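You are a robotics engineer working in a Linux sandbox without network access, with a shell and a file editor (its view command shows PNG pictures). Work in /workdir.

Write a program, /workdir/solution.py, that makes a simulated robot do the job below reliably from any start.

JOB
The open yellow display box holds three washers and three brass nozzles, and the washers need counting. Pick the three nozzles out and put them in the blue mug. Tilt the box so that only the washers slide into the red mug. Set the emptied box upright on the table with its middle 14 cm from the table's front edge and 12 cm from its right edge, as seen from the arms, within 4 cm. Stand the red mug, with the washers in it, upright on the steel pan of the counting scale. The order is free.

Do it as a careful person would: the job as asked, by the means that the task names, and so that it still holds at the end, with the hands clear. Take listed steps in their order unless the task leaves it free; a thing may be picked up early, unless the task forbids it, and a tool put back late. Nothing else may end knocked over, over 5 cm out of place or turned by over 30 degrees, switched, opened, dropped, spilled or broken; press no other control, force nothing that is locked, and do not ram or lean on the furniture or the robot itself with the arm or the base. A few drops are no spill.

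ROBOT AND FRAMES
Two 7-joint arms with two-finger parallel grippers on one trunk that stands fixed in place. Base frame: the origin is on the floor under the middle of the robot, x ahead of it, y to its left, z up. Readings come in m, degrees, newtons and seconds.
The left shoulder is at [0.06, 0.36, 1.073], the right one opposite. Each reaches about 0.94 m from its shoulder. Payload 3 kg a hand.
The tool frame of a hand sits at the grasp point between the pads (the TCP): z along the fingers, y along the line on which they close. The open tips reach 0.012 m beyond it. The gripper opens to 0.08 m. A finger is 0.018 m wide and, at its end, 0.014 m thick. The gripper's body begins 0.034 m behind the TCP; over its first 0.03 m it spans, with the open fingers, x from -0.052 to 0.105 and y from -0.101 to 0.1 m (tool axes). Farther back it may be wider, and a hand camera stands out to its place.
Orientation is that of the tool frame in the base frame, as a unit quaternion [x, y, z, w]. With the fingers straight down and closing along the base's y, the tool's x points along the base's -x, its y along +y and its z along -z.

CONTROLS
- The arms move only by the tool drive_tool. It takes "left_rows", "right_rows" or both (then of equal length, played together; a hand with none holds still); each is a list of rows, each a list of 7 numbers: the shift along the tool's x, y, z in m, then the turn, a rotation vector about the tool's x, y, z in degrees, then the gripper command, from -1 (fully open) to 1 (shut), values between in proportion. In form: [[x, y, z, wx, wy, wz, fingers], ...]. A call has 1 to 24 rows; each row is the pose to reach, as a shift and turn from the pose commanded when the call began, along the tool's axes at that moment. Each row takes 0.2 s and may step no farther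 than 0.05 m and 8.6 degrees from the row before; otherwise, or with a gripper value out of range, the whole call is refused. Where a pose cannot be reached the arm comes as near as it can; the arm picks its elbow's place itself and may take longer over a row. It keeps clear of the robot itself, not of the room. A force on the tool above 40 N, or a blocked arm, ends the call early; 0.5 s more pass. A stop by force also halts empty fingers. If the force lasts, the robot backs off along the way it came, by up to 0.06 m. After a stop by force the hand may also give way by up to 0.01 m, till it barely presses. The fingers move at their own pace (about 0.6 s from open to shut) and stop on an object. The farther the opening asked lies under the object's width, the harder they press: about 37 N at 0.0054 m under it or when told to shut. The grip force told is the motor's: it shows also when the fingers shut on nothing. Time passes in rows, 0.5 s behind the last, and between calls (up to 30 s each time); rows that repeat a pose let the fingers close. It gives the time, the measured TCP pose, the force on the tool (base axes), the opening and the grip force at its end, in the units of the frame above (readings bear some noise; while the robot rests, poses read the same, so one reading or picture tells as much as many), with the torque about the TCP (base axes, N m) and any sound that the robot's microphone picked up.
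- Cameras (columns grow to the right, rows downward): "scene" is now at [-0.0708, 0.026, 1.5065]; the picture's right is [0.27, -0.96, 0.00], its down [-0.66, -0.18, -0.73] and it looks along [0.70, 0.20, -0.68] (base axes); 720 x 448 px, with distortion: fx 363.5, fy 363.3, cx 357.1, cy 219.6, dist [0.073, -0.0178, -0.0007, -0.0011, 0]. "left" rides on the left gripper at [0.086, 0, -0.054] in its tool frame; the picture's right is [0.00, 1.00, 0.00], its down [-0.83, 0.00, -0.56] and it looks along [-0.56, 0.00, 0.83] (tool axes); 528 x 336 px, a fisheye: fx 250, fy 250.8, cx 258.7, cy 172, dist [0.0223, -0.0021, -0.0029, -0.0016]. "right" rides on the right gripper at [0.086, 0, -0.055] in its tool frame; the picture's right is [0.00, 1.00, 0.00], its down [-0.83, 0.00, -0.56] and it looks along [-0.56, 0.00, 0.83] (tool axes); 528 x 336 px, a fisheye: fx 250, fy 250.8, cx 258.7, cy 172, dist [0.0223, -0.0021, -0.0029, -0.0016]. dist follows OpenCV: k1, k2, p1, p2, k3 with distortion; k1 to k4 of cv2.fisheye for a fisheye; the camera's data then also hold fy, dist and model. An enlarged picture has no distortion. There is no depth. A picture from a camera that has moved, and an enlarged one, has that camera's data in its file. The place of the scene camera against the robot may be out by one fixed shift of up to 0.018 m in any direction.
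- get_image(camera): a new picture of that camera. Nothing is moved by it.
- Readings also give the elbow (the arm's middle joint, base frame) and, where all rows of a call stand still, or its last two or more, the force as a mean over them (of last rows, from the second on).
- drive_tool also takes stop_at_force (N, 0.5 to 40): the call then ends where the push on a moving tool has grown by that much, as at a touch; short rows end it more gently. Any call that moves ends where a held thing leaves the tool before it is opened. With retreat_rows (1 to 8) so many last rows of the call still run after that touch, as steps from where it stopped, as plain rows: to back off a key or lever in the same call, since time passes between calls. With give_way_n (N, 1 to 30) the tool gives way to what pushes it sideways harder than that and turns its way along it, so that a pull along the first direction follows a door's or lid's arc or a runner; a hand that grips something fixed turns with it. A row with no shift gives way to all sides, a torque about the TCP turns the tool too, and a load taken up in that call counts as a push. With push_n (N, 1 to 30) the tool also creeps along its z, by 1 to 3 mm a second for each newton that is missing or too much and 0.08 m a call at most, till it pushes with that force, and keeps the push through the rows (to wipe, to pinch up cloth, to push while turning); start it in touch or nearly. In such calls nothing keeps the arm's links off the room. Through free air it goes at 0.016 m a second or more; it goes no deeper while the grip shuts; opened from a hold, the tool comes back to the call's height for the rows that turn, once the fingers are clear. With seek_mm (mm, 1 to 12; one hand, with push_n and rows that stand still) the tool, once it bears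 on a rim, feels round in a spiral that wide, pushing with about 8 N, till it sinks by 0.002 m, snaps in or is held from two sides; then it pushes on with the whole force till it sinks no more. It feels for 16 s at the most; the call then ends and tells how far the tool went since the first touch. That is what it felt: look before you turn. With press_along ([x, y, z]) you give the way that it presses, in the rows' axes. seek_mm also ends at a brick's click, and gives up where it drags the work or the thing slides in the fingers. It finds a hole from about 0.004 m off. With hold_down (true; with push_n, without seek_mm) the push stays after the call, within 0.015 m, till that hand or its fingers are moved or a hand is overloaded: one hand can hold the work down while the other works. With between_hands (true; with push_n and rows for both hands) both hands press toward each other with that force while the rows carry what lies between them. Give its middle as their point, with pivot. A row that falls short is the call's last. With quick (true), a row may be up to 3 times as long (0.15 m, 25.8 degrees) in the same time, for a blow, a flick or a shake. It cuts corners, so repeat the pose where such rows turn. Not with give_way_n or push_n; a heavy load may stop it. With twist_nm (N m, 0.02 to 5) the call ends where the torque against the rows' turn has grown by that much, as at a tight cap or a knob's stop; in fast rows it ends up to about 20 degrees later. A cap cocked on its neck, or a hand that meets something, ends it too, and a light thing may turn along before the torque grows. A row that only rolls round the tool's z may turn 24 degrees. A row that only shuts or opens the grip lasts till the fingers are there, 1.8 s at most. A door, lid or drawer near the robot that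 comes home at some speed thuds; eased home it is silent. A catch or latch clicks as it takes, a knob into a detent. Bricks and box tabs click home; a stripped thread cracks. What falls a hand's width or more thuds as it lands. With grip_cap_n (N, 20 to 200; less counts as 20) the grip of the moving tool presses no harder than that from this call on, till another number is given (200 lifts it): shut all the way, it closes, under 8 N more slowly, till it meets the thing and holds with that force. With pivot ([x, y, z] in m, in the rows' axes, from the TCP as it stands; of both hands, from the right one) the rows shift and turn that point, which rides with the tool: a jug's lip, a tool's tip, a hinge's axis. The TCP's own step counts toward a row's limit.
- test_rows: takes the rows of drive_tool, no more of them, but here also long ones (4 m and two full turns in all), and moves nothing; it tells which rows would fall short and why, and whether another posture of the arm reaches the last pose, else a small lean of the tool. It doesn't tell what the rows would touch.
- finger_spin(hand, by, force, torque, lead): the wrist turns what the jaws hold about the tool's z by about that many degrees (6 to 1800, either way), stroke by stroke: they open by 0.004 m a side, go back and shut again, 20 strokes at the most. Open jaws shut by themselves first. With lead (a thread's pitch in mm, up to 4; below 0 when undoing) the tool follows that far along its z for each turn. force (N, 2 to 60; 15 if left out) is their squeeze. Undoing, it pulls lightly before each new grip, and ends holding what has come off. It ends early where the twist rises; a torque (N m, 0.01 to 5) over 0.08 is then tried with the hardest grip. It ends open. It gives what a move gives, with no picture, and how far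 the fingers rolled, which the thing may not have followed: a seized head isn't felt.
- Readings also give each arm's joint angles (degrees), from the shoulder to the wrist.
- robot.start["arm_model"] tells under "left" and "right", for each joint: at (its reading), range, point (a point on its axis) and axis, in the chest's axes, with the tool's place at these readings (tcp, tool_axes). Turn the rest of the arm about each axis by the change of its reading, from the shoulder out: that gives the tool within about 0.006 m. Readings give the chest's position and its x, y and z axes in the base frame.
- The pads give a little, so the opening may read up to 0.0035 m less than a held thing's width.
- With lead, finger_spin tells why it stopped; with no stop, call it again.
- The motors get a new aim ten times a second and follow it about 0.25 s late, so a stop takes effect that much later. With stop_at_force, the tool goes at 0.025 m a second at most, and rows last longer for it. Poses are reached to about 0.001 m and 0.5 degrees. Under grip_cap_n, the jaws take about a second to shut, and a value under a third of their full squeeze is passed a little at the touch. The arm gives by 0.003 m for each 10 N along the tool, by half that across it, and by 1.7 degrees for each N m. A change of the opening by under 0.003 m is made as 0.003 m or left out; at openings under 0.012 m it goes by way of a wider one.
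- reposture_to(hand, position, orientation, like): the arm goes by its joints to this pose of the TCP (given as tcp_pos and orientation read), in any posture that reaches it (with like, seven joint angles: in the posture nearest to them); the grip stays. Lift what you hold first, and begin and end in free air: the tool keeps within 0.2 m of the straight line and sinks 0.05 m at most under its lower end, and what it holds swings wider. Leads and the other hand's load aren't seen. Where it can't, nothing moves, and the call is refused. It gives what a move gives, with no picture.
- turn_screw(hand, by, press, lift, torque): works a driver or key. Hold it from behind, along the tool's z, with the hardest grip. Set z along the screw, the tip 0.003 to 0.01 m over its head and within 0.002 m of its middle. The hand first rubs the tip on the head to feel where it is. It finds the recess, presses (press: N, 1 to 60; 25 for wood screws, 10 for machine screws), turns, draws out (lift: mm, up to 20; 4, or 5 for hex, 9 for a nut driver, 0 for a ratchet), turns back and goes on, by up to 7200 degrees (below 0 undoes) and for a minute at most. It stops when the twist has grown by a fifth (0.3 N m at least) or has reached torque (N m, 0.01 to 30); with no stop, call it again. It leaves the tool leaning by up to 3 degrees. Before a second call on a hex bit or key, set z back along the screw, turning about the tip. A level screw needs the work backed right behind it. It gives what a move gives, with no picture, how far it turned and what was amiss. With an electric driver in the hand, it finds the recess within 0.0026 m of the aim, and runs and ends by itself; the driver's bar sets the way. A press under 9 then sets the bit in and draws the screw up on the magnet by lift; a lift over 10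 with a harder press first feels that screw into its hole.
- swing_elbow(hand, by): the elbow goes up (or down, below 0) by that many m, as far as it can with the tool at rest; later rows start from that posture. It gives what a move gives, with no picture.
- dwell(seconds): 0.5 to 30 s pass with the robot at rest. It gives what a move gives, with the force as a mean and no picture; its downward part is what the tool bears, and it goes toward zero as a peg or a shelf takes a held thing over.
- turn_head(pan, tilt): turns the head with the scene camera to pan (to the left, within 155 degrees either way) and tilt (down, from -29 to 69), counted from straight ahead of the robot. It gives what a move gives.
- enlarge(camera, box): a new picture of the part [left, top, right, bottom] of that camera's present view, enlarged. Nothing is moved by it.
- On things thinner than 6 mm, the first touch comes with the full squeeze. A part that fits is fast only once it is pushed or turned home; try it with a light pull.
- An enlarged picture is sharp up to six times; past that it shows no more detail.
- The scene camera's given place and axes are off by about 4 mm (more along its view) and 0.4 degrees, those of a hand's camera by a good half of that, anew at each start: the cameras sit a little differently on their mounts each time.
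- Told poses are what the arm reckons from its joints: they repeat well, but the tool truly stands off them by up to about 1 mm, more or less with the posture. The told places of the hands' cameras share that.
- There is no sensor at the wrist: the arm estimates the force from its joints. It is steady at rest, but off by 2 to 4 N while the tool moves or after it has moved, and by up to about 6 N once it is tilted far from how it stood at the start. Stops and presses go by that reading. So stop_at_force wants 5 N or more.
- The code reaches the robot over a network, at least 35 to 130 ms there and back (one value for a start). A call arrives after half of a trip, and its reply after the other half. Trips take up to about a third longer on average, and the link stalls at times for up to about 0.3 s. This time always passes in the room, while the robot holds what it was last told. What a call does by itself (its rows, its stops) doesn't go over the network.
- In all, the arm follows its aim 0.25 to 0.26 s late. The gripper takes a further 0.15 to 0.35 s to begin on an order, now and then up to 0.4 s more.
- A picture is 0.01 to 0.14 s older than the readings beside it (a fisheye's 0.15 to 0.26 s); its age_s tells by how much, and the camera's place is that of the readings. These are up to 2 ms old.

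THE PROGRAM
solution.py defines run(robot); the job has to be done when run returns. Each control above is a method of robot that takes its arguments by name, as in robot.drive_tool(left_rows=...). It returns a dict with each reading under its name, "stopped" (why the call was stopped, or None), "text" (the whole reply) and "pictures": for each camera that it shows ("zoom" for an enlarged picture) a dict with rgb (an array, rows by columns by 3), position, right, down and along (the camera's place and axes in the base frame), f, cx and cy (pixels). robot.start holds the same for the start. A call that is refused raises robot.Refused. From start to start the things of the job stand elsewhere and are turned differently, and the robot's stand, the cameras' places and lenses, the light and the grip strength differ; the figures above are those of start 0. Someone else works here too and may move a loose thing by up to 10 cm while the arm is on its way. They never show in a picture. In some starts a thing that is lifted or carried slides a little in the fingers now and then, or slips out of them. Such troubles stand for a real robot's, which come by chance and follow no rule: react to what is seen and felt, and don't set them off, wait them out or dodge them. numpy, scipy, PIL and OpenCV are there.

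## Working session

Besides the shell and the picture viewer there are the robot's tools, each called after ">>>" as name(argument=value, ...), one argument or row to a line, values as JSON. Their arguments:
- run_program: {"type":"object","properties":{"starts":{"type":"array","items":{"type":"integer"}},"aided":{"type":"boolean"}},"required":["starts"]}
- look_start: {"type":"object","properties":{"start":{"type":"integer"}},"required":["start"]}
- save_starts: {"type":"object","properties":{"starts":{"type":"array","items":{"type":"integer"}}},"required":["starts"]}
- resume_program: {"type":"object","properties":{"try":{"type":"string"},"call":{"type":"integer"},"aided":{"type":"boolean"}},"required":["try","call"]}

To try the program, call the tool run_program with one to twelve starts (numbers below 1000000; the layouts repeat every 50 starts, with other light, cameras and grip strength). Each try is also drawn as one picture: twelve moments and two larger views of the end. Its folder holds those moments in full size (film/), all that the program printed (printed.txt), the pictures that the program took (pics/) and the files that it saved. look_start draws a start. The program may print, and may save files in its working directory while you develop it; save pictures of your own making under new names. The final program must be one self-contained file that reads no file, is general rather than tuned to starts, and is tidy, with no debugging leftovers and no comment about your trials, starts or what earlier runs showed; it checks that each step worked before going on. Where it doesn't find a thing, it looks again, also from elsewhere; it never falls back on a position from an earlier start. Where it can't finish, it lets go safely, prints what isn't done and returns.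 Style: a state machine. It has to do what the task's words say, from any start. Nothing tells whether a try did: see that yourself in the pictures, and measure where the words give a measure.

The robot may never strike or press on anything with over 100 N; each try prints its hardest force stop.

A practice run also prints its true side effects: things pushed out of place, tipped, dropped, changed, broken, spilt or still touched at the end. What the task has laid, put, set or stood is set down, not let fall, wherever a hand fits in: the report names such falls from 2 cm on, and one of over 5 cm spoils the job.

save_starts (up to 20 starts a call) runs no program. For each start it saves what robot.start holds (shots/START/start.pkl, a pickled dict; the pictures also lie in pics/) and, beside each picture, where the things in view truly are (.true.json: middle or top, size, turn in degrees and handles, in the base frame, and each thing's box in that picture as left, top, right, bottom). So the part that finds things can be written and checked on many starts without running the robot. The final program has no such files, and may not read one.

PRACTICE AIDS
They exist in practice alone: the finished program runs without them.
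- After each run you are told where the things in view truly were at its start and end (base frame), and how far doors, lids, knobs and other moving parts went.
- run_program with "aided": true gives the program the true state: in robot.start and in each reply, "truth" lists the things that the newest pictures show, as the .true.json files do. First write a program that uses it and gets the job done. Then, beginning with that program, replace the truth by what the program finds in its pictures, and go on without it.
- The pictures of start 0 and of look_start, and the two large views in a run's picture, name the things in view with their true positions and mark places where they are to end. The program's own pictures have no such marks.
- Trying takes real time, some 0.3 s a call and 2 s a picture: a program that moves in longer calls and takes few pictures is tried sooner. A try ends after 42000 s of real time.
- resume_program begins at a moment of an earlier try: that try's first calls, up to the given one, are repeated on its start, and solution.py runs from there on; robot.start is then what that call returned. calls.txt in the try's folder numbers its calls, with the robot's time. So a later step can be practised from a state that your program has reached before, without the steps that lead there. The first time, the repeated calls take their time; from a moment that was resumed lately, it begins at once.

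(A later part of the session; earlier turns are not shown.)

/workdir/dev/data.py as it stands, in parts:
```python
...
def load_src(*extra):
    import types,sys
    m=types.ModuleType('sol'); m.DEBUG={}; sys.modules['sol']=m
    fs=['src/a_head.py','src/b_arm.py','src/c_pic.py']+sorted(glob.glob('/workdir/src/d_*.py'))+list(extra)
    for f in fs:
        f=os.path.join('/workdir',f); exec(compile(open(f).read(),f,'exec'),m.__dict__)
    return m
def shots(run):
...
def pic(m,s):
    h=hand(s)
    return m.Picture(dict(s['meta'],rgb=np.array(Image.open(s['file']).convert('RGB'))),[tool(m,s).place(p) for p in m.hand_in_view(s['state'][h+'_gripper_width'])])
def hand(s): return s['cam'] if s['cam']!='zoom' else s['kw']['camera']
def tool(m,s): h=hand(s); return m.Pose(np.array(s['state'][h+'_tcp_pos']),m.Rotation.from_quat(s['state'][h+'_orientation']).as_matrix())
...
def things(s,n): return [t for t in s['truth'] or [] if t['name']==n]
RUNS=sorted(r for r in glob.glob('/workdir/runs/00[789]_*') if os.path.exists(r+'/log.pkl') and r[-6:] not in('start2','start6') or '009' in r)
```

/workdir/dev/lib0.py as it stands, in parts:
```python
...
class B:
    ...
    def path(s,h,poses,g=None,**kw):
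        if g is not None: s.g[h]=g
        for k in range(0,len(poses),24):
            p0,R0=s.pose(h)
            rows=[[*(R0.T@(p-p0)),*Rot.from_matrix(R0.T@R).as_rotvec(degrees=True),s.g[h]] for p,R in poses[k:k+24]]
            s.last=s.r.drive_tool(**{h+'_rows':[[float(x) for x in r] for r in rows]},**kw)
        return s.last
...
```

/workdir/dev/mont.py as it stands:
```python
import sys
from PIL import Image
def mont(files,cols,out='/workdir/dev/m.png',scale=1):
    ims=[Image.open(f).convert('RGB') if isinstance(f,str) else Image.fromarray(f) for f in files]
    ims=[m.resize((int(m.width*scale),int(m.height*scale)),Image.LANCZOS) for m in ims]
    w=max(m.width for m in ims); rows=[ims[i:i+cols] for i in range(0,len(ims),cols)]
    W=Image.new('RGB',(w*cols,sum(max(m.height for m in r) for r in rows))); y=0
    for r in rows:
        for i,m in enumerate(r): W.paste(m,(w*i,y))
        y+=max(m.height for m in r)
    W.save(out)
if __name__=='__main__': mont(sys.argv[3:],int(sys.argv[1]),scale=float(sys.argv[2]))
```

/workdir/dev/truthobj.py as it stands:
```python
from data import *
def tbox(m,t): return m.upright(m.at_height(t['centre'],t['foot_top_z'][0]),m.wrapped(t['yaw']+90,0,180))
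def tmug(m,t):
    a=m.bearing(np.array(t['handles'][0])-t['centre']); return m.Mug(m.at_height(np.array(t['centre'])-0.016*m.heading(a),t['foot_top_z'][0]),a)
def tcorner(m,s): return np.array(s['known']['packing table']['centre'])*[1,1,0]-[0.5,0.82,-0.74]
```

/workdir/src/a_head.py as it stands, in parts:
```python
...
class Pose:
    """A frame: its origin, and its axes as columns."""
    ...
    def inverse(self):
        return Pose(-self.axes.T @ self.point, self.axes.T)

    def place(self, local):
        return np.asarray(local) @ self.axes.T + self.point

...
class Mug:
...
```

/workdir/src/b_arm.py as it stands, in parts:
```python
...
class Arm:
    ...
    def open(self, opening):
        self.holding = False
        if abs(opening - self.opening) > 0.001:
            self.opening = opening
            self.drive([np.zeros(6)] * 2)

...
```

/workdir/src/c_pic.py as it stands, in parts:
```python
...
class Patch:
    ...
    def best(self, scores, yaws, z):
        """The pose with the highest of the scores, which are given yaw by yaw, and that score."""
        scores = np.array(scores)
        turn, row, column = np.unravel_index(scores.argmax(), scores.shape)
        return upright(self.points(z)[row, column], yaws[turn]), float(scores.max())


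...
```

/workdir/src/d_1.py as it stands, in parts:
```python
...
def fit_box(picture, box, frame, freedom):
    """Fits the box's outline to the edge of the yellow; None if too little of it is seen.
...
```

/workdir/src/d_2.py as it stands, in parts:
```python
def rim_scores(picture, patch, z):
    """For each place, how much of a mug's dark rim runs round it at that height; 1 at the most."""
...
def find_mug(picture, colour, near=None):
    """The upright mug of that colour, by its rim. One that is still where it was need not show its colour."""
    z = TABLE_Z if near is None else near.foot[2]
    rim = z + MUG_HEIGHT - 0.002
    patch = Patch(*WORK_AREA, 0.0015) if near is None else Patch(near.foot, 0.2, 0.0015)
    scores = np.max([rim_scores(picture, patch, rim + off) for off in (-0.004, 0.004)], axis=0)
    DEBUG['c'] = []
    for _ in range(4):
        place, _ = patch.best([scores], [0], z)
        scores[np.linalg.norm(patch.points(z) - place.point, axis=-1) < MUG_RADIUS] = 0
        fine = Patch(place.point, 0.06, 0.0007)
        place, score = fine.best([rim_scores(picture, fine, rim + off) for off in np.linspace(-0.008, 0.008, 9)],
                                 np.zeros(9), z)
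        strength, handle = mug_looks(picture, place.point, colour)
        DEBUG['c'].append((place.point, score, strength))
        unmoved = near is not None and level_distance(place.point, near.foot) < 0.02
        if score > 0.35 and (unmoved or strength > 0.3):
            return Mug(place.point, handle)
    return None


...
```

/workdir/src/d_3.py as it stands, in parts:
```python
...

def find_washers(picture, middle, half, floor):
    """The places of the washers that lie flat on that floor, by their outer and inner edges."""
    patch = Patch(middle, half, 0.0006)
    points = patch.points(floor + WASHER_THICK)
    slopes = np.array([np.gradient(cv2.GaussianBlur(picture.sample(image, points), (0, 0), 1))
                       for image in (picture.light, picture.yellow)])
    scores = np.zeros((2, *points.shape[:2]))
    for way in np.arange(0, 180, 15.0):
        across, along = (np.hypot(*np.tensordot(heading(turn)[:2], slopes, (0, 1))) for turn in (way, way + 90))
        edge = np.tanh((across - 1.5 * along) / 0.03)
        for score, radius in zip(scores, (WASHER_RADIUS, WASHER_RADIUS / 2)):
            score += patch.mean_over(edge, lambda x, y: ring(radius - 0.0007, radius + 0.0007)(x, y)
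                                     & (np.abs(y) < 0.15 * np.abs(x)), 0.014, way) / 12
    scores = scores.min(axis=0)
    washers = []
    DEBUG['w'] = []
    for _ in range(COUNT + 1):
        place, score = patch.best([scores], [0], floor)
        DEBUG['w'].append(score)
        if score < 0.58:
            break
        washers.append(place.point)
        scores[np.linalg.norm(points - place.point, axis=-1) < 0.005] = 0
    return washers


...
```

View /workdir/dev/m.png

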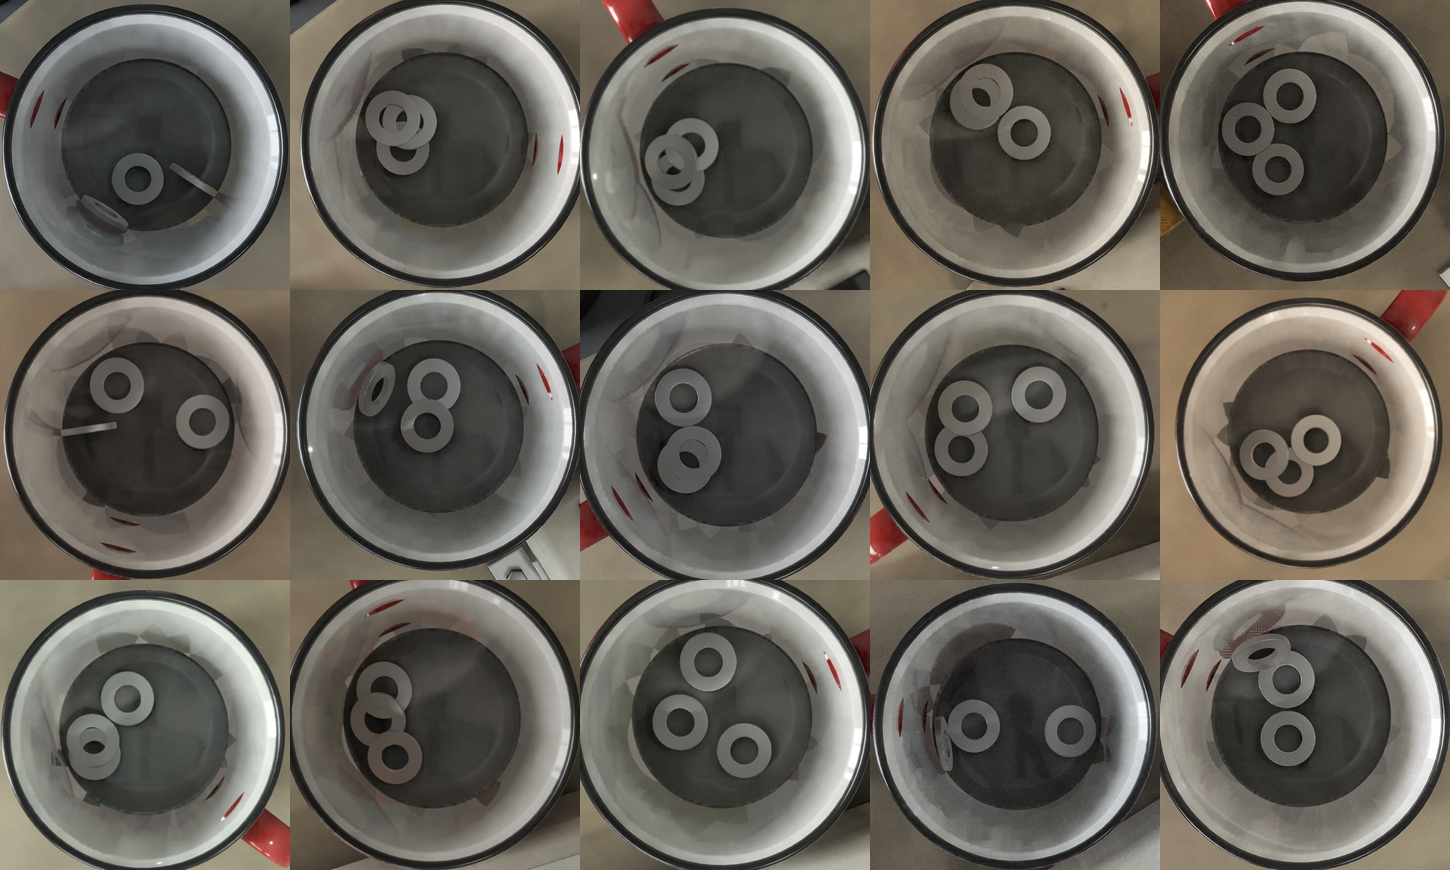

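```bash
cd /workdir; sed -i 's/def find_washers(picture, middle, half, floor):/def find_washers(picture, middle, half, floor, least):/; s/if score < 0.58:/if score < least:/' src/d_3.py
python - <<'E'
s=open('/workdir/src/d_2.py').read()
s=s.replace("""        place, score = fine.best([rim_scores(picture, fine, rim + off) for off in np.linspace(-0.008, 0.008, 9)],
                                 np.zeros(9), z)""","""        place, score = fine.best([rim_scores(picture, fine, rim + off) - 15 * abs(off)
                                  for off in np.linspace(-0.006, 0.006, 7)], np.zeros(7), z)""")
open('/workdir/src/d_2.py','w').write(s)
E
cat > dev/t_obs.py <<'E'
import sys,time; sys.path.insert(0,'/workdir/dev')
from truthobj import *
from mont import mont
m=load_src(); ims=[]
for r in RUNS:
    S=list(shots(r)); line=r[-7:]
    s=S[7]; p=pic(m,s); t=tbox(m,things(s,'display box')[0]); b=m.fit_box(p,t,t,np.array([.02,.02,.02,0,0,20])); e=(t.point-b.point)@tool(m,s).axes
    k=[k for k,s in enumerate(S) if s['cam']=='zoom' and hand(s)=='right'][0]
    s0=S[k-5]; L=lambda s:m.Pose(np.array(s['state']['left_tcp_pos']),m.Rotation.from_quat(s['state']['left_orientation']).as_matrix())
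    held=L(s0).inverse()@tbox(m,things(s0,'display box')[0])
    for s in S[k-1:k+1]:
        p=pic(m,s); p.position+=tool(m,s).axes@e
        g=min((tmug(m,t) for t in things(s,'enamel mug')),key=lambda g:g.foot[1])
        f=m.find_mug(p,'red',m.Mug(g.foot+[0.03,0,0])); line+=f" mug {f and ((f.foot-g.foot)[:2]*1000).round()} {m.DEBUG['c'][-1][1]:.2f}"
        box=L(s)@held; m.DEBUG['fit']=None; b=m.fit_box(p,box,L(s),np.array([.01,0,.01,0,5,0]))
        line+=f" box {b and round(np.linalg.norm(b.place(m.BOX_POINTS)-box.place(m.BOX_POINTS),axis=1).max()*1000,1)} {m.DEBUG['fit'] and np.array(m.DEBUG['fit'])} |"
    ims.append(s['file']); print(line)
mont(ims,5,scale=0.55)
E
python dev/t_obs.py
```

```text
_start0 mug None 0.05 box 0.9 [34 45] | mug [ 1. -7.] 0.71 box 2.4 [36 35] |
_start1 mug None 0.08 box 26.7 [25 40] | mug [ 2. -1.] 0.71 box 11.9 [32 36] |
_start3 mug None 0.13 box None [17 59] | mug [ 0. -3.] 0.74 box 65.8 [32 33] |
_start4 mug [ 2. -2.] 0.59 box None [22 65] | mug [ 1. -1.] 0.79 box 6.7 [28 28] |
_start5 mug None 0.08 box None [17 65] | mug [ 1. -0.] 0.74 box 105.0 [13 18] |
_start7 mug [ 3. -7.] 0.59 box 9.7 [31 31] | mug [ 1. -2.] 0.84 box 1.9 [27 26] |
_start8 mug [ 0. -1.] 0.38 box 18.1 [36 68] | mug [-1. -2.] 0.76 box 17.5 [29 33] |
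start10 mug None 0.10 box None [11 31] | mug [ 5. -4.] 0.92 box 28.3 [17 18] |
start11 mug None 0.09 box None None | mug [ 0. -3.] 0.66 box None None |
start12 mug [ 4. -5.] 0.45 box 6.4 [39 60] | mug [ 2. -3.] 0.90 box 3.1 [36 36] |
start13 mug None 0.17 box 18.3 [33 51] | mug [ 4. -5.] 0.92 box 10.1 [35 35] |
start14 mug None 0.09 box 23.4 [35 48] | mug [-4.  0.] 0.54 box 14.3 [13 12] |
_start2 mug None 0.10 box None None | mug [ 1. -2.] 0.54 box None None |
_start6 mug [ 3. -9.] 0.50 box None [15 41] | mug [-1. -2.] 0.75 box 21.9 [31 32] |
_start9 mug None 0.09 box None None | mug [-1. -7.] 0.67 box None None |
```

View /workdir/dev/m.png

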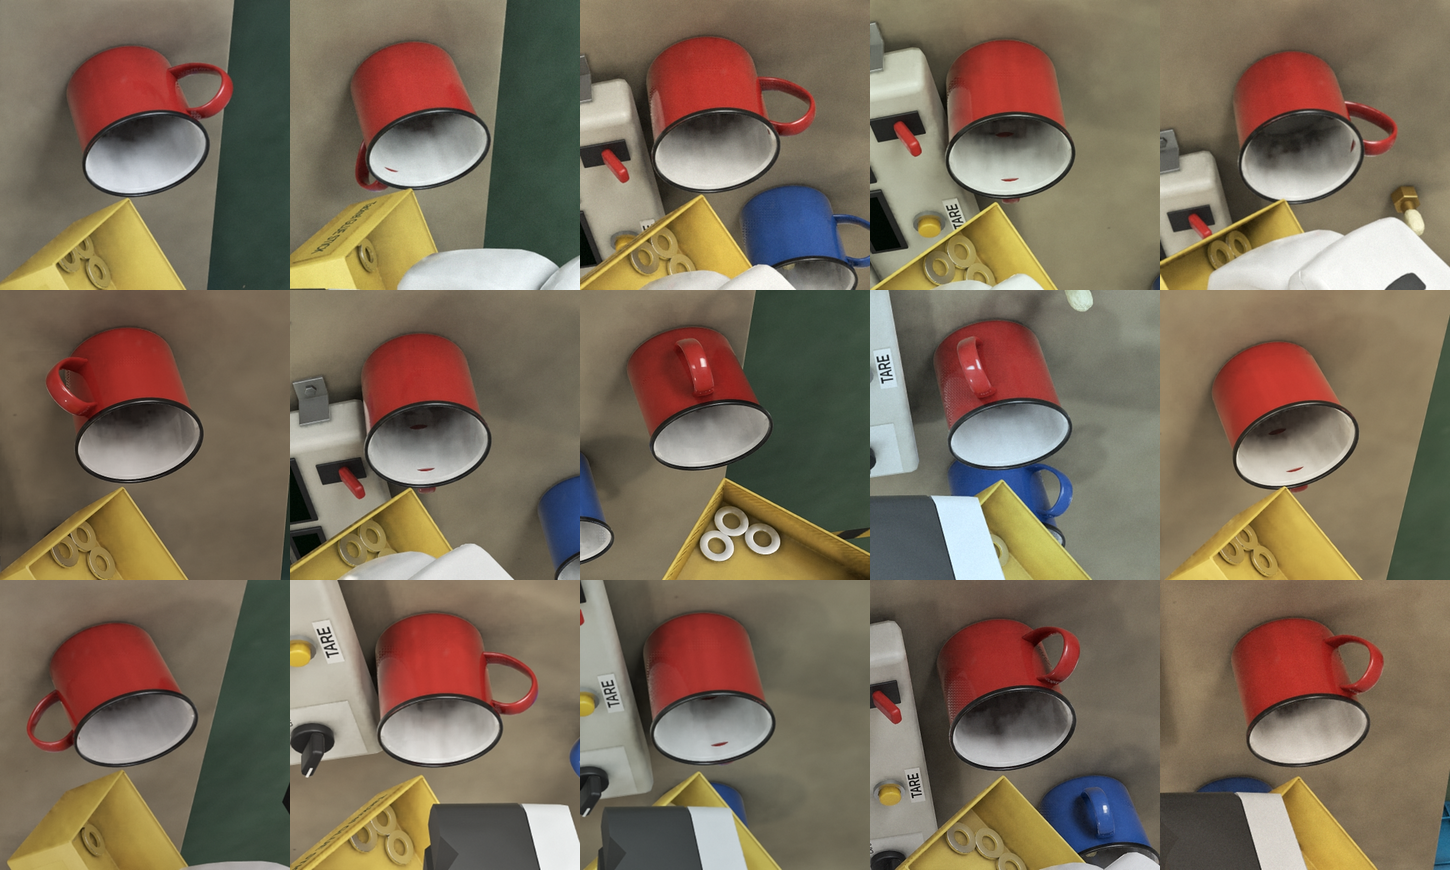

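```bash
cd /workdir && wc -l src/*.py dev/*.py && cat src/a_head.py
```

```text
  223 src/a_head.py
  207 src/b_arm.py
   91 src/c_pic.py
   87 src/d_1.py
   74 src/d_2.py
  112 src/d_3.py
  283 src/e_job.py
   29 dev/aid_log.py
   17 dev/aid_truth.py
   29 dev/data.py
  283 dev/e_job_aided.py
   48 dev/kin.py
   18 dev/lay.py
   45 dev/lib0.py
   12 dev/mont.py
   46 dev/pourstudy.py
   46 dev/scatter.py
   34 dev/slips.py
   17 dev/t_box.py
   18 dev/t_box2.py
   18 dev/t_in.py
   27 dev/t_mug.py
   29 dev/t_noz.py
   18 dev/t_obs.py
    5 dev/truthobj.py
 1816 total
"""Sort the yellow display box: nozzles to the blue mug, washers to the red mug on the scale.

The right arm brings the box forward to where the left arm reaches it. The left arm picks
the nozzles out, pours the washers over a corner of the box, sets the box on its mark and
carries the red mug to the scale. Lengths are in metres and angles in degrees, in the base
frame unless said otherwise.
"""
from dataclasses import dataclass
from itertools import product

import cv2
import numpy as np
from scipy.ndimage import gaussian_filter1d, map_coordinates
from scipy.optimize import least_squares
from scipy.spatial.transform import Rotation

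# Sizes of the furniture and the things.
TABLE_Z = 0.74
BOX_HALF = np.array([0.06, 0.075])
BOX_HEIGHT, BOX_FLOOR, BOX_WALL = 0.05, 0.004, 0.002
MUG_RADIUS, MUG_INNER, MUG_HEIGHT, MUG_FLOOR, MUG_HANDLE = 0.043, 0.037, 0.08, 0.004, 0.075
HANDLE_BOW = np.array([(0.05, 0.068), (0.055, 0.068), (0.06, 0.067), (0.065, 0.064), (0.068, 0.057)])
PAN_HALF = np.array([0.085, 0.125])
PAN_Z, PAN_LIP = 0.82, 0.008
SCALE_HALF, SCALE_AHEAD = np.array([0.165, 0.155]), 0.055
NOZZLE_LENGTH, NOZZLE_HEX, NOZZLE_RADIUS = 0.045, 0.014, 0.012
NOZZLE_GRIP, NOZZLE_LYING = 0.034, 0.009
WASHER_RADIUS, WASHER_THICK = 0.012, 0.003

# What the job asks for.
COUNT = 3
BOX_MARK = np.array([0.14, 0.12])

UP = np.array([0.0, 0.0, 1.0])
FINGERS_DOWN = np.diag([-1.0, 1.0, -1.0])
CAMERA_IN_TOOL = np.array([0.086, 0.0, -0.054])
CAMERA_SLANT = 34.0
FULL_OPENING = 0.08


class Setback(Exception):
    """A step did not work out; the state machine looks again and goes on from what it sees."""


# ---------------------------------------------------------------- geometry

def rotation(axis, degrees):
    """Rotation matrix about a unit axis."""
    x, y, z = axis
    cross = np.array([[0, -z, y], [z, 0, -x], [-y, x, 0]])
    angle = np.radians(degrees)
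    return np.eye(3) + np.sin(angle) * cross + (1 - np.cos(angle)) * cross @ cross


def heading(degrees):
    """Level unit vector(s) in the given direction(s)."""
    angle = np.radians(degrees)
    return np.stack([np.cos(angle), np.sin(angle), np.zeros_like(angle)], axis=-1)


def bearing(vector):
    return float(np.degrees(np.arctan2(vector[1], vector[0])))


def wrapped(degrees, middle=0.0, period=360.0):
    return (degrees - middle + period / 2) % period - period / 2 + middle


def at_height(point, z):
    return np.array([point[0], point[1], z])


def level_distance(a, b):
    return float(np.hypot(a[0] - b[0], a[1] - b[1]))


def grid(xs, ys, zs):
    return np.array(list(product(xs, ys, zs)), float)


@dataclass
class Pose:
    """A frame: its origin, and its axes as columns."""
    point: np.ndarray
    axes: np.ndarray

    def __matmul__(self, other):
        return Pose(self.point + self.axes @ other.point, self.axes @ other.axes)

    def inverse(self):
        return Pose(-self.axes.T @ self.point, self.axes.T)

    def place(self, local):
        return np.asarray(local) @ self.axes.T + self.point

    def shifted(self, by):
        return Pose(self.point + by, self.axes)

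    @property
    def yaw(self):
        return bearing(self.axes[:, 0])


def upright(point, yaw):
    return Pose(np.asarray(point, float), rotation(UP, yaw))


def tool_pose(point, yaw, lean=0.0):
    """Fingers down with the camera looking along yaw; a positive lean raises the camera."""
    return Pose(np.asarray(point, float), rotation(UP, yaw) @ rotation((0, 1, 0), lean) @ FINGERS_DOWN)


def view_pose(target, yaw, height, slant):
    """Tool pose whose camera sees the target from that height, slanting, clear of the fingers."""
    tool = tool_pose(np.zeros(3), yaw, CAMERA_SLANT - 8 - slant)
    camera = target + height * (UP - np.tan(np.radians(slant)) * heading(yaw))
    return tool.shifted(camera - tool.place(CAMERA_IN_TOOL))


def eased(count):
    """Fractions of a path that start and end slowly; the largest step is under 1.5 / count."""
    t = np.arange(1, count + 1) / count
    return t * t * (3 - 2 * t)


# ---------------------------------------------------------------- things and room

@dataclass
class Mug:
    foot: np.ndarray
    handle: float = None

    @property
    def rim(self):
        return self.foot + MUG_HEIGHT * UP

    def solids(self):
        if self.handle is None:
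            return [Solid(self.rim, (0, 0), 0, MUG_HANDLE)]
        middle = self.rim + (MUG_RADIUS + MUG_HANDLE) / 2 * heading(self.handle)
        return [Solid(self.rim, (0, 0), 0, MUG_RADIUS),
                Solid(middle, ((MUG_HANDLE - MUG_RADIUS) / 2, 0.008), self.handle)]


@dataclass
class Nozzle:
    """The place under the middle of its tip; for a lying one, also the way the tip points."""
    foot: np.ndarray
    lying: float = None

    @property
    def tip(self):
        return self.foot + (NOZZLE_GRIP if self.lying is None else NOZZLE_LYING) * UP

    @property
    def hexagon(self):
        return self.foot if self.lying is None else self.foot - (NOZZLE_GRIP - NOZZLE_HEX / 2) * heading(self.lying)

    def solids(self):
        if self.lying is None:
            return [Solid(self.foot + NOZZLE_HEX * UP, (0, 0), 0, NOZZLE_RADIUS),
                    Solid(self.foot + NOZZLE_LENGTH * UP, (0, 0), 0, NOZZLE_RADIUS / 2)]
        return [Solid(self.hexagon + 2 * NOZZLE_RADIUS * UP, (NOZZLE_HEX / 2, NOZZLE_RADIUS), self.lying),
                Solid(self.tip + NOZZLE_RADIUS / 2 * UP, (NOZZLE_RADIUS, NOZZLE_RADIUS / 2), self.lying)]


@dataclass
class Solid:
    """An upright block, grown by a radius, that reaches down from its top."""
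    top: np.ndarray
    half: tuple
    yaw: float
    radius: float = 0.0

    def distance(self, points):
        local = (points - self.top) @ rotation(UP, self.yaw)
        out = np.abs(local[:, :2]) - self.half
        aside = np.linalg.norm(np.maximum(out, 0), axis=1) + np.minimum(out.max(axis=1), 0) - self.radius
        return np.maximum(aside, local[:, 2])


def box_solids(box):
    walls = []
    for axis, sign in product((0, 1), (-1, 1)):
        middle, half = np.array([0, 0, BOX_HEIGHT]), BOX_HALF.copy()
        middle[axis], half[axis] = sign * (BOX_HALF[axis] - BOX_WALL / 2), BOX_WALL / 2
        walls.append(Solid(box.place(middle), half, box.yaw))
    return walls


def scale_solid(pan):
    return Solid(pan.place([-SCALE_AHEAD, 0, PAN_LIP]), SCALE_HALF, pan.yaw)


def clearance(points, solids):
    return min((float(solid.distance(points).min()) for solid in solids), default=1.0)


def finger_points(opening):
    """Points on the two fingers, in tool axes."""
    profile = [(0.012, 0, 0.014), (0.004, 0, 0.014), (-0.005, 0, 0.014), (-0.012, 0.006, 0.019),
               (-0.02, 0.012, 0.024), (-0.034, 0.012, 0.024)]
    return np.array([(x, side * (opening / 2 + y), z) for z, inner, outer in profile
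                     for x, y, side in product((-0.01, 0, 0.01), np.linspace(inner, outer, 4), (-1, 1))])


def hand_in_view(opening):
    """The corners of the parts of the hand that its own camera sees, in tool axes."""
    finger = np.array([(0.012, -0.003, 0.015), (0.012, 0.017, 0.015), (-0.012, -0.003, 0.015),
                       (-0.012, 0.002, -0.034), (0.018, 0.01, -0.034), (0.018, 0.04, -0.03)]) + [0, opening / 2, 0]
    palm = [grid((0.025,), (y, y + 0.05), (-0.031, -0.07)) for y in (-0.1, -0.05, 0, 0.05)]
    return [finger, finger * [1, -1, 1], *palm]


HAND_POINTS = np.vstack([
    grid((-0.022, 0, 0.022), np.linspace(-0.101, 0.101, 15), (-0.034,)),
    grid((-0.03, 0.03), np.linspace(-0.101, 0.101, 9), (-0.06, -0.1)),
    grid((-0.055,), (-0.018, 0.018), (-0.045, -0.086)),
    grid((0.075, 0.09, 0.108), (-0.018, 0.018), (-0.047, -0.085)),
    grid((-0.045, 0, 0.045), (-0.045, 0, 0.045), (-0.15, -0.22, -0.29))])
BOX_POINTS = np.array([(x, y, z) for x, y, z in grid(np.linspace(-1, 1, 9), np.linspace(-1, 1, 9), (0, 0.5, 1))
                       if max(abs(x), abs(y)) == 1]) * [*BOX_HALF, BOX_HEIGHT]
```

```bash
cd /workdir && cat src/b_arm.py src/c_pic.py
```

```text
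# ---------------------------------------------------------------- the arms

class Linkage:
    """The joints of one arm, to foresee whether and in what posture it follows a path."""

    def __init__(self, model, chest):
        self.rest = np.array(model["at"], float)
        self.low, self.high = np.array(model["range"], float).T
        self.points = chest.place(model["point"])
        axes = np.array(model["axis"]) @ chest.axes.T
        self.axes = axes / np.linalg.norm(axes, axis=1, keepdims=True)
        self.tool = chest @ Pose(np.array(model["tcp"]),
                                 Rotation.from_matrix(np.transpose(model["tool_axes"])).as_matrix())

    def forward(self, angles):
        turned, moved = np.eye(3), np.zeros(3)
        points, axes = [], []
        for point, axis, angle in zip(self.points, self.axes, angles - self.rest):
            points.append(turned @ point + moved)
            axes.append(turned @ axis)
            turned = turned @ rotation(axis, angle)
            moved = points[-1] - turned @ point
        return Pose(moved, turned) @ self.tool, np.array(points), np.array(axes)

    def solve(self, angles, goal):
        """The nearest joint angles that reach the goal, or None."""
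        for _ in range(12):
            tool, points, axes = self.forward(angles)
            off = goal.axes @ tool.axes.T
            error = np.r_[goal.point - tool.point, 0.15 * (off - off.T)[[2, 0, 1], [1, 2, 0]]]
            if error @ error < 0.001 ** 2:
                return angles
            jacobian = np.vstack([np.cross(axes, tool.point - points).T, 0.3 * axes.T])
            step = np.degrees(jacobian.T @ np.linalg.solve(jacobian @ jacobian.T + 1e-4 * np.eye(6), error))
            angles = np.clip(angles + step * min(1, 12 / np.abs(step).max()), self.low, self.high)
        return None

    def follow(self, angles, path):
        """The last angles and the ease of the path: degrees to spare at the joints' ends, less jerks."""
        ease = 90.0
        for goal in path:
            after = self.solve(angles, goal)
            if after is None:
                return None, -np.inf
            spare = np.minimum(after - self.low, self.high - after).min()
            ease = min(ease, spare, 60 - 2 * np.abs(after - angles).max())
            angles = after
        return angles, ease


class Arm:
    TRAVEL_Z = TABLE_Z + 0.17

    def __init__(self, robot, name, state):
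        self.robot, self.name, self.state = robot, name, state
        chest = Pose(np.array(robot.start["chest position"]), np.transpose(robot.start["chest axes"]))
        self.linkage = Linkage(robot.start["arm_model"][name], chest)
        self.shoulder = self.linkage.points[0]
        self.side = 1 if name == "left" else -1
        self.opening = min(self.width, FULL_OPENING)
        self.holding = False

    @property
    def pose(self):
        return Pose(np.array(self.state[self.name + "_tcp_pos"]),
                    Rotation.from_quat(self.state[self.name + "_orientation"]).as_matrix())

    @property
    def angles(self):
        return np.array(self.state[self.name + "_joint angles"], float)

    @property
    def width(self):
        return self.state[self.name + "_gripper_width"]

    def outward(self, point):
        return bearing(point - self.shoulder)

    # Paths

    def yaw_and_tilt(self, pose):
        """Splits an orientation into a yaw within the wrist's travel and the tilt that remains."""
        turn = pose.axes @ FINGERS_DOWN
        yaw = np.degrees(np.arctan2(turn[1, 0] - turn[0, 1], turn[0, 0] + turn[1, 1]))
        yaw = wrapped(yaw, self.outward(pose.point) - 45 * self.side)
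        return yaw, Rotation.from_matrix(rotation(UP, -yaw) @ turn).as_rotvec(degrees=True)

    def line(self, start, goal, pace=1.0):
        (yaw0, tilt0), (yaw1, tilt1) = self.yaw_and_tilt(start), self.yaw_and_tilt(goal)
        turn = abs(yaw1 - yaw0) + np.linalg.norm(tilt1 - tilt0)
        steps = max(np.linalg.norm(goal.point - start.point) / 0.045, turn / 8) / pace
        return [Pose(start.point + t * (goal.point - start.point),
                     rotation(UP, yaw0 + t * (yaw1 - yaw0))
                     @ Rotation.from_rotvec(tilt0 + t * (tilt1 - tilt0), degrees=True).as_matrix() @ FINGERS_DOWN)
                for t in eased(int(1.5 * steps) + 1)]

    def through(self, goals, pace=1.0, start=None):
        path = [start or self.pose]
        for goal in goals:
            path += self.line(path[-1], goal, pace)
        return path[1:]

    def route(self, goal, pace=1.0, start=None):
        """A path to the goal that crosses the table above everything on it."""
        start = start or self.pose
        ends = [end.shifted((self.TRAVEL_Z - end.point[2]) * UP)
                for end in (start, goal) if end.point[2] < self.TRAVEL_Z - 0.005]
        return self.through(ends + [goal], pace, start)

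    def ease(self, path):
        return self.linkage.follow(self.angles, path)[1]

    def easiest(self, goals):
        """The first of the goals that the arm reaches with ease, else the easiest, else None."""
        best, best_ease = None, 3.0
        for goal in goals:
            ease = self.ease(self.route(goal))
            if ease > 15:
                return goal
            if ease > best_ease:
                best, best_ease = goal, ease
        return best

    # Motion

    def drive(self, rows, **options):
        fingers = 1 - 2 * self.opening / FULL_OPENING
        rows = [[*map(float, row), float(fingers)] for row in rows]
        reply = self.robot.drive_tool(**{self.name + "_rows": rows}, **options)
        self.state.update(reply)
        if self.holding and self.width < 0.001:
            self.holding = False
            raise Setback(f"the {self.name} hand lost what it held")
        return reply["stopped"]

    def play(self, path, **options):
        """Drives along the path and tells whether it was stopped."""
        path = path + path[-1:]
        calls = -(-len(path) // 24)
        size = -(-len(path) // calls)
        for first in range(0, len(path), size):
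            base = self.pose.inverse()
            steps = [base @ pose for pose in path[first:first + size]]
            rows = [np.r_[step.point, Rotation.from_matrix(step.axes).as_rotvec(degrees=True)] for step in steps]
            if self.drive(limited(rows), **options):
                return True
            miss = self.pose.inverse() @ path[first:first + size][-1]
            if np.linalg.norm(miss.point) > 0.008 or np.trace(miss.axes) < 1 + 2 * np.cos(np.radians(4)):
                raise Setback(f"the {self.name} arm fell short")
        return False

    def follow(self, path):
        if self.play(path):
            raise Setback(f"the {self.name} arm was stopped on its way")

    def move(self, goal, pace=1.0):
        self.follow(self.line(self.pose, goal, pace))

    def go(self, goal, pace=1.0):
        self.follow(self.route(goal, pace))

    def feel(self, goal):
        """Moves slowly toward the goal and tells whether it touched something on the way."""
        return self.play(self.line(self.pose, goal, 0.5), stop_at_force=6)

    def open(self, opening):
        self.holding = False
        if abs(opening - self.opening) > 0.001:
            self.opening = opening
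            self.drive([np.zeros(6)] * 2)

    def grasp(self, thinnest, thickest):
        self.opening = 0.0
        self.drive([np.zeros(6)] * 6, grip_cap_n=40)
        if not thinnest <= self.width <= thickest:
            raise Setback(f"the {self.name} hand shut to {self.width * 1000:.1f} mm and does not hold the thing")
        self.holding = True

    # Camera

    def picture(self):
        return Picture(self.robot.get_image(camera=self.name)["pictures"][self.name], self.in_view())

    def in_view(self):
        return [self.pose.place(part) for part in hand_in_view(self.width)]

    def close_up(self, wide, points):
        """An enlarged picture of the part of a wide one that shows the points."""
        pixels = wide.project(points)
        low = np.clip(pixels.min(axis=0), 0, wide.size - 20)
        high = np.clip(pixels.max(axis=0), low + 20, wide.size)
        reply = self.robot.enlarge(camera=self.name, box=[int(v) for v in (*low, *high)])
        return Picture(reply["pictures"]["zoom"], self.in_view())


def limited(rows):
    """The rows, each held back as far as needed to stay within the step that a row may make."""
    kept = [np.zeros(6)]
    for row in rows:
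        step = row - kept[-1]
        turn = (Rotation.from_rotvec(kept[-1][3:], degrees=True).inv()
                * Rotation.from_rotvec(row[3:], degrees=True)).magnitude()
        excess = max(np.linalg.norm(step[:3]) / 0.049, np.degrees(turn) / 8.4, 1.0)
        kept.append(kept[-1] + step / excess)
    return kept[1:]


# ---------------------------------------------------------------- pictures

class Picture:
    """A picture with its camera. What the hand hides, and what is out of view, reads as NaN."""

    def __init__(self, data, hidden=()):
        self.position = np.array(data["position"], float)
        self.axes = np.array([data["right"], data["down"], data["along"]], float)
        self.focal = np.array([data["f"], data.get("fy", data["f"])])
        self.centre = np.array([data["cx"], data["cy"]])
        self.fisheye = np.array(data["dist"]) if data.get("model") == "fisheye" else None
        self.size = np.array(data["rgb"].shape[1::-1])
        logs = np.log(cv2.GaussianBlur(np.asarray(data["rgb"], np.float32), (0, 0), 0.6) + 4)
        for part in hidden:
            outline = cv2.convexHull(self.project(part, 1.6).astype(np.int32))
            cv2.fillConvexPoly(logs, outline, (np.nan,) * 3)
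        red, green, blue = np.moveaxis(logs, -1, 0)
        self.light, self.red, self.yellow = logs.mean(axis=-1), red - green, green - blue

    def project(self, points, widest=1.04):
        """Pixels (column, row) of points of any array shape; far outside for those out of view."""
        x, y, z = np.moveaxis((np.asarray(points) - self.position) @ self.axes.T, -1, 0)
        radius = np.maximum(np.hypot(x, y), 1e-9)
        angle = np.arctan2(radius, z)
        if self.fisheye is None:
            bent = np.tan(np.minimum(angle, widest))
        else:
            bent = angle * np.polyval([*self.fisheye[::-1], 1], np.minimum(angle, 1.1) ** 2)
        bent = np.where(angle < widest, bent, 50.0)
        return np.stack([x, y], axis=-1) * (bent / radius)[..., None] * self.focal + self.centre

    def sample(self, image, points):
        """The image's values where the points show."""
        pixels = self.project(points)
        values = map_coordinates(image, [pixels[..., 1].ravel(), pixels[..., 0].ravel()], order=1, cval=np.nan)
        return values.reshape(pixels.shape[:-1]).astype(np.float32)


class Patch:
    """A level grid around a place, through which a picture is seen as if from straight above."""

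    def __init__(self, middle, half, step):
        self.step = step
        self.offsets = self.mesh(np.broadcast_to(half, 2))
        self.middle = np.asarray(middle, float)

    def mesh(self, half):
        xs, ys = (self.step * np.arange(-count, count + 1) for count in np.round(half / self.step))
        return np.stack(np.meshgrid(xs, ys, 0.0, indexing="ij"), axis=-1)[:, :, 0]

    def points(self, z):
        return self.offsets + at_height(self.middle, z)

    def mean_over(self, values, shape, reach, yaw=0.0):
        """For each place, the mean of the values under the shape set there; unseen ones count as 0."""
        kernel = shape(*np.moveaxis(self.mesh(np.full(2, reach)) @ rotation(UP, yaw), -1, 0)[:2]).astype(np.float32)
        return cv2.filter2D(np.nan_to_num(values).astype(np.float32), -1, kernel / kernel.sum(),
                            borderType=cv2.BORDER_CONSTANT)

    def best(self, scores, yaws, z):
        """The pose with the highest of the scores, which are given yaw by yaw, and that score."""
        scores = np.array(scores)
        turn, row, column = np.unravel_index(scores.argmax(), scores.shape)
        return upright(self.points(z)[row, column], yaws[turn]), float(scores.max())


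def disk(diameter):
    return cv2.getStructuringElement(cv2.MORPH_ELLIPSE, (2 * int(diameter / 2) + 1,) * 2)


def ramp(values, low, high):
    """-1 at low, 1 at high and in proportion between."""
    return np.clip(2 * (values - low) / (high - low) - 1, -1, 1)


def band(half, inner, outer):
    """The shape that lies between two distances from a rectangle's outline, inward ones negative."""
    def shape(x, y):
        distance = np.maximum(np.abs(x) - half[0], np.abs(y) - half[1])
        return (inner <= distance) & (distance <= outer)
    return shape


def block(first, last, half_width):
    return lambda x, y: (first <= x) & (x <= last) & (np.abs(y) <= half_width)


def ring(inner, outer):
    return lambda x, y: (inner <= np.hypot(x, y)) & (np.hypot(x, y) <= outer)
```

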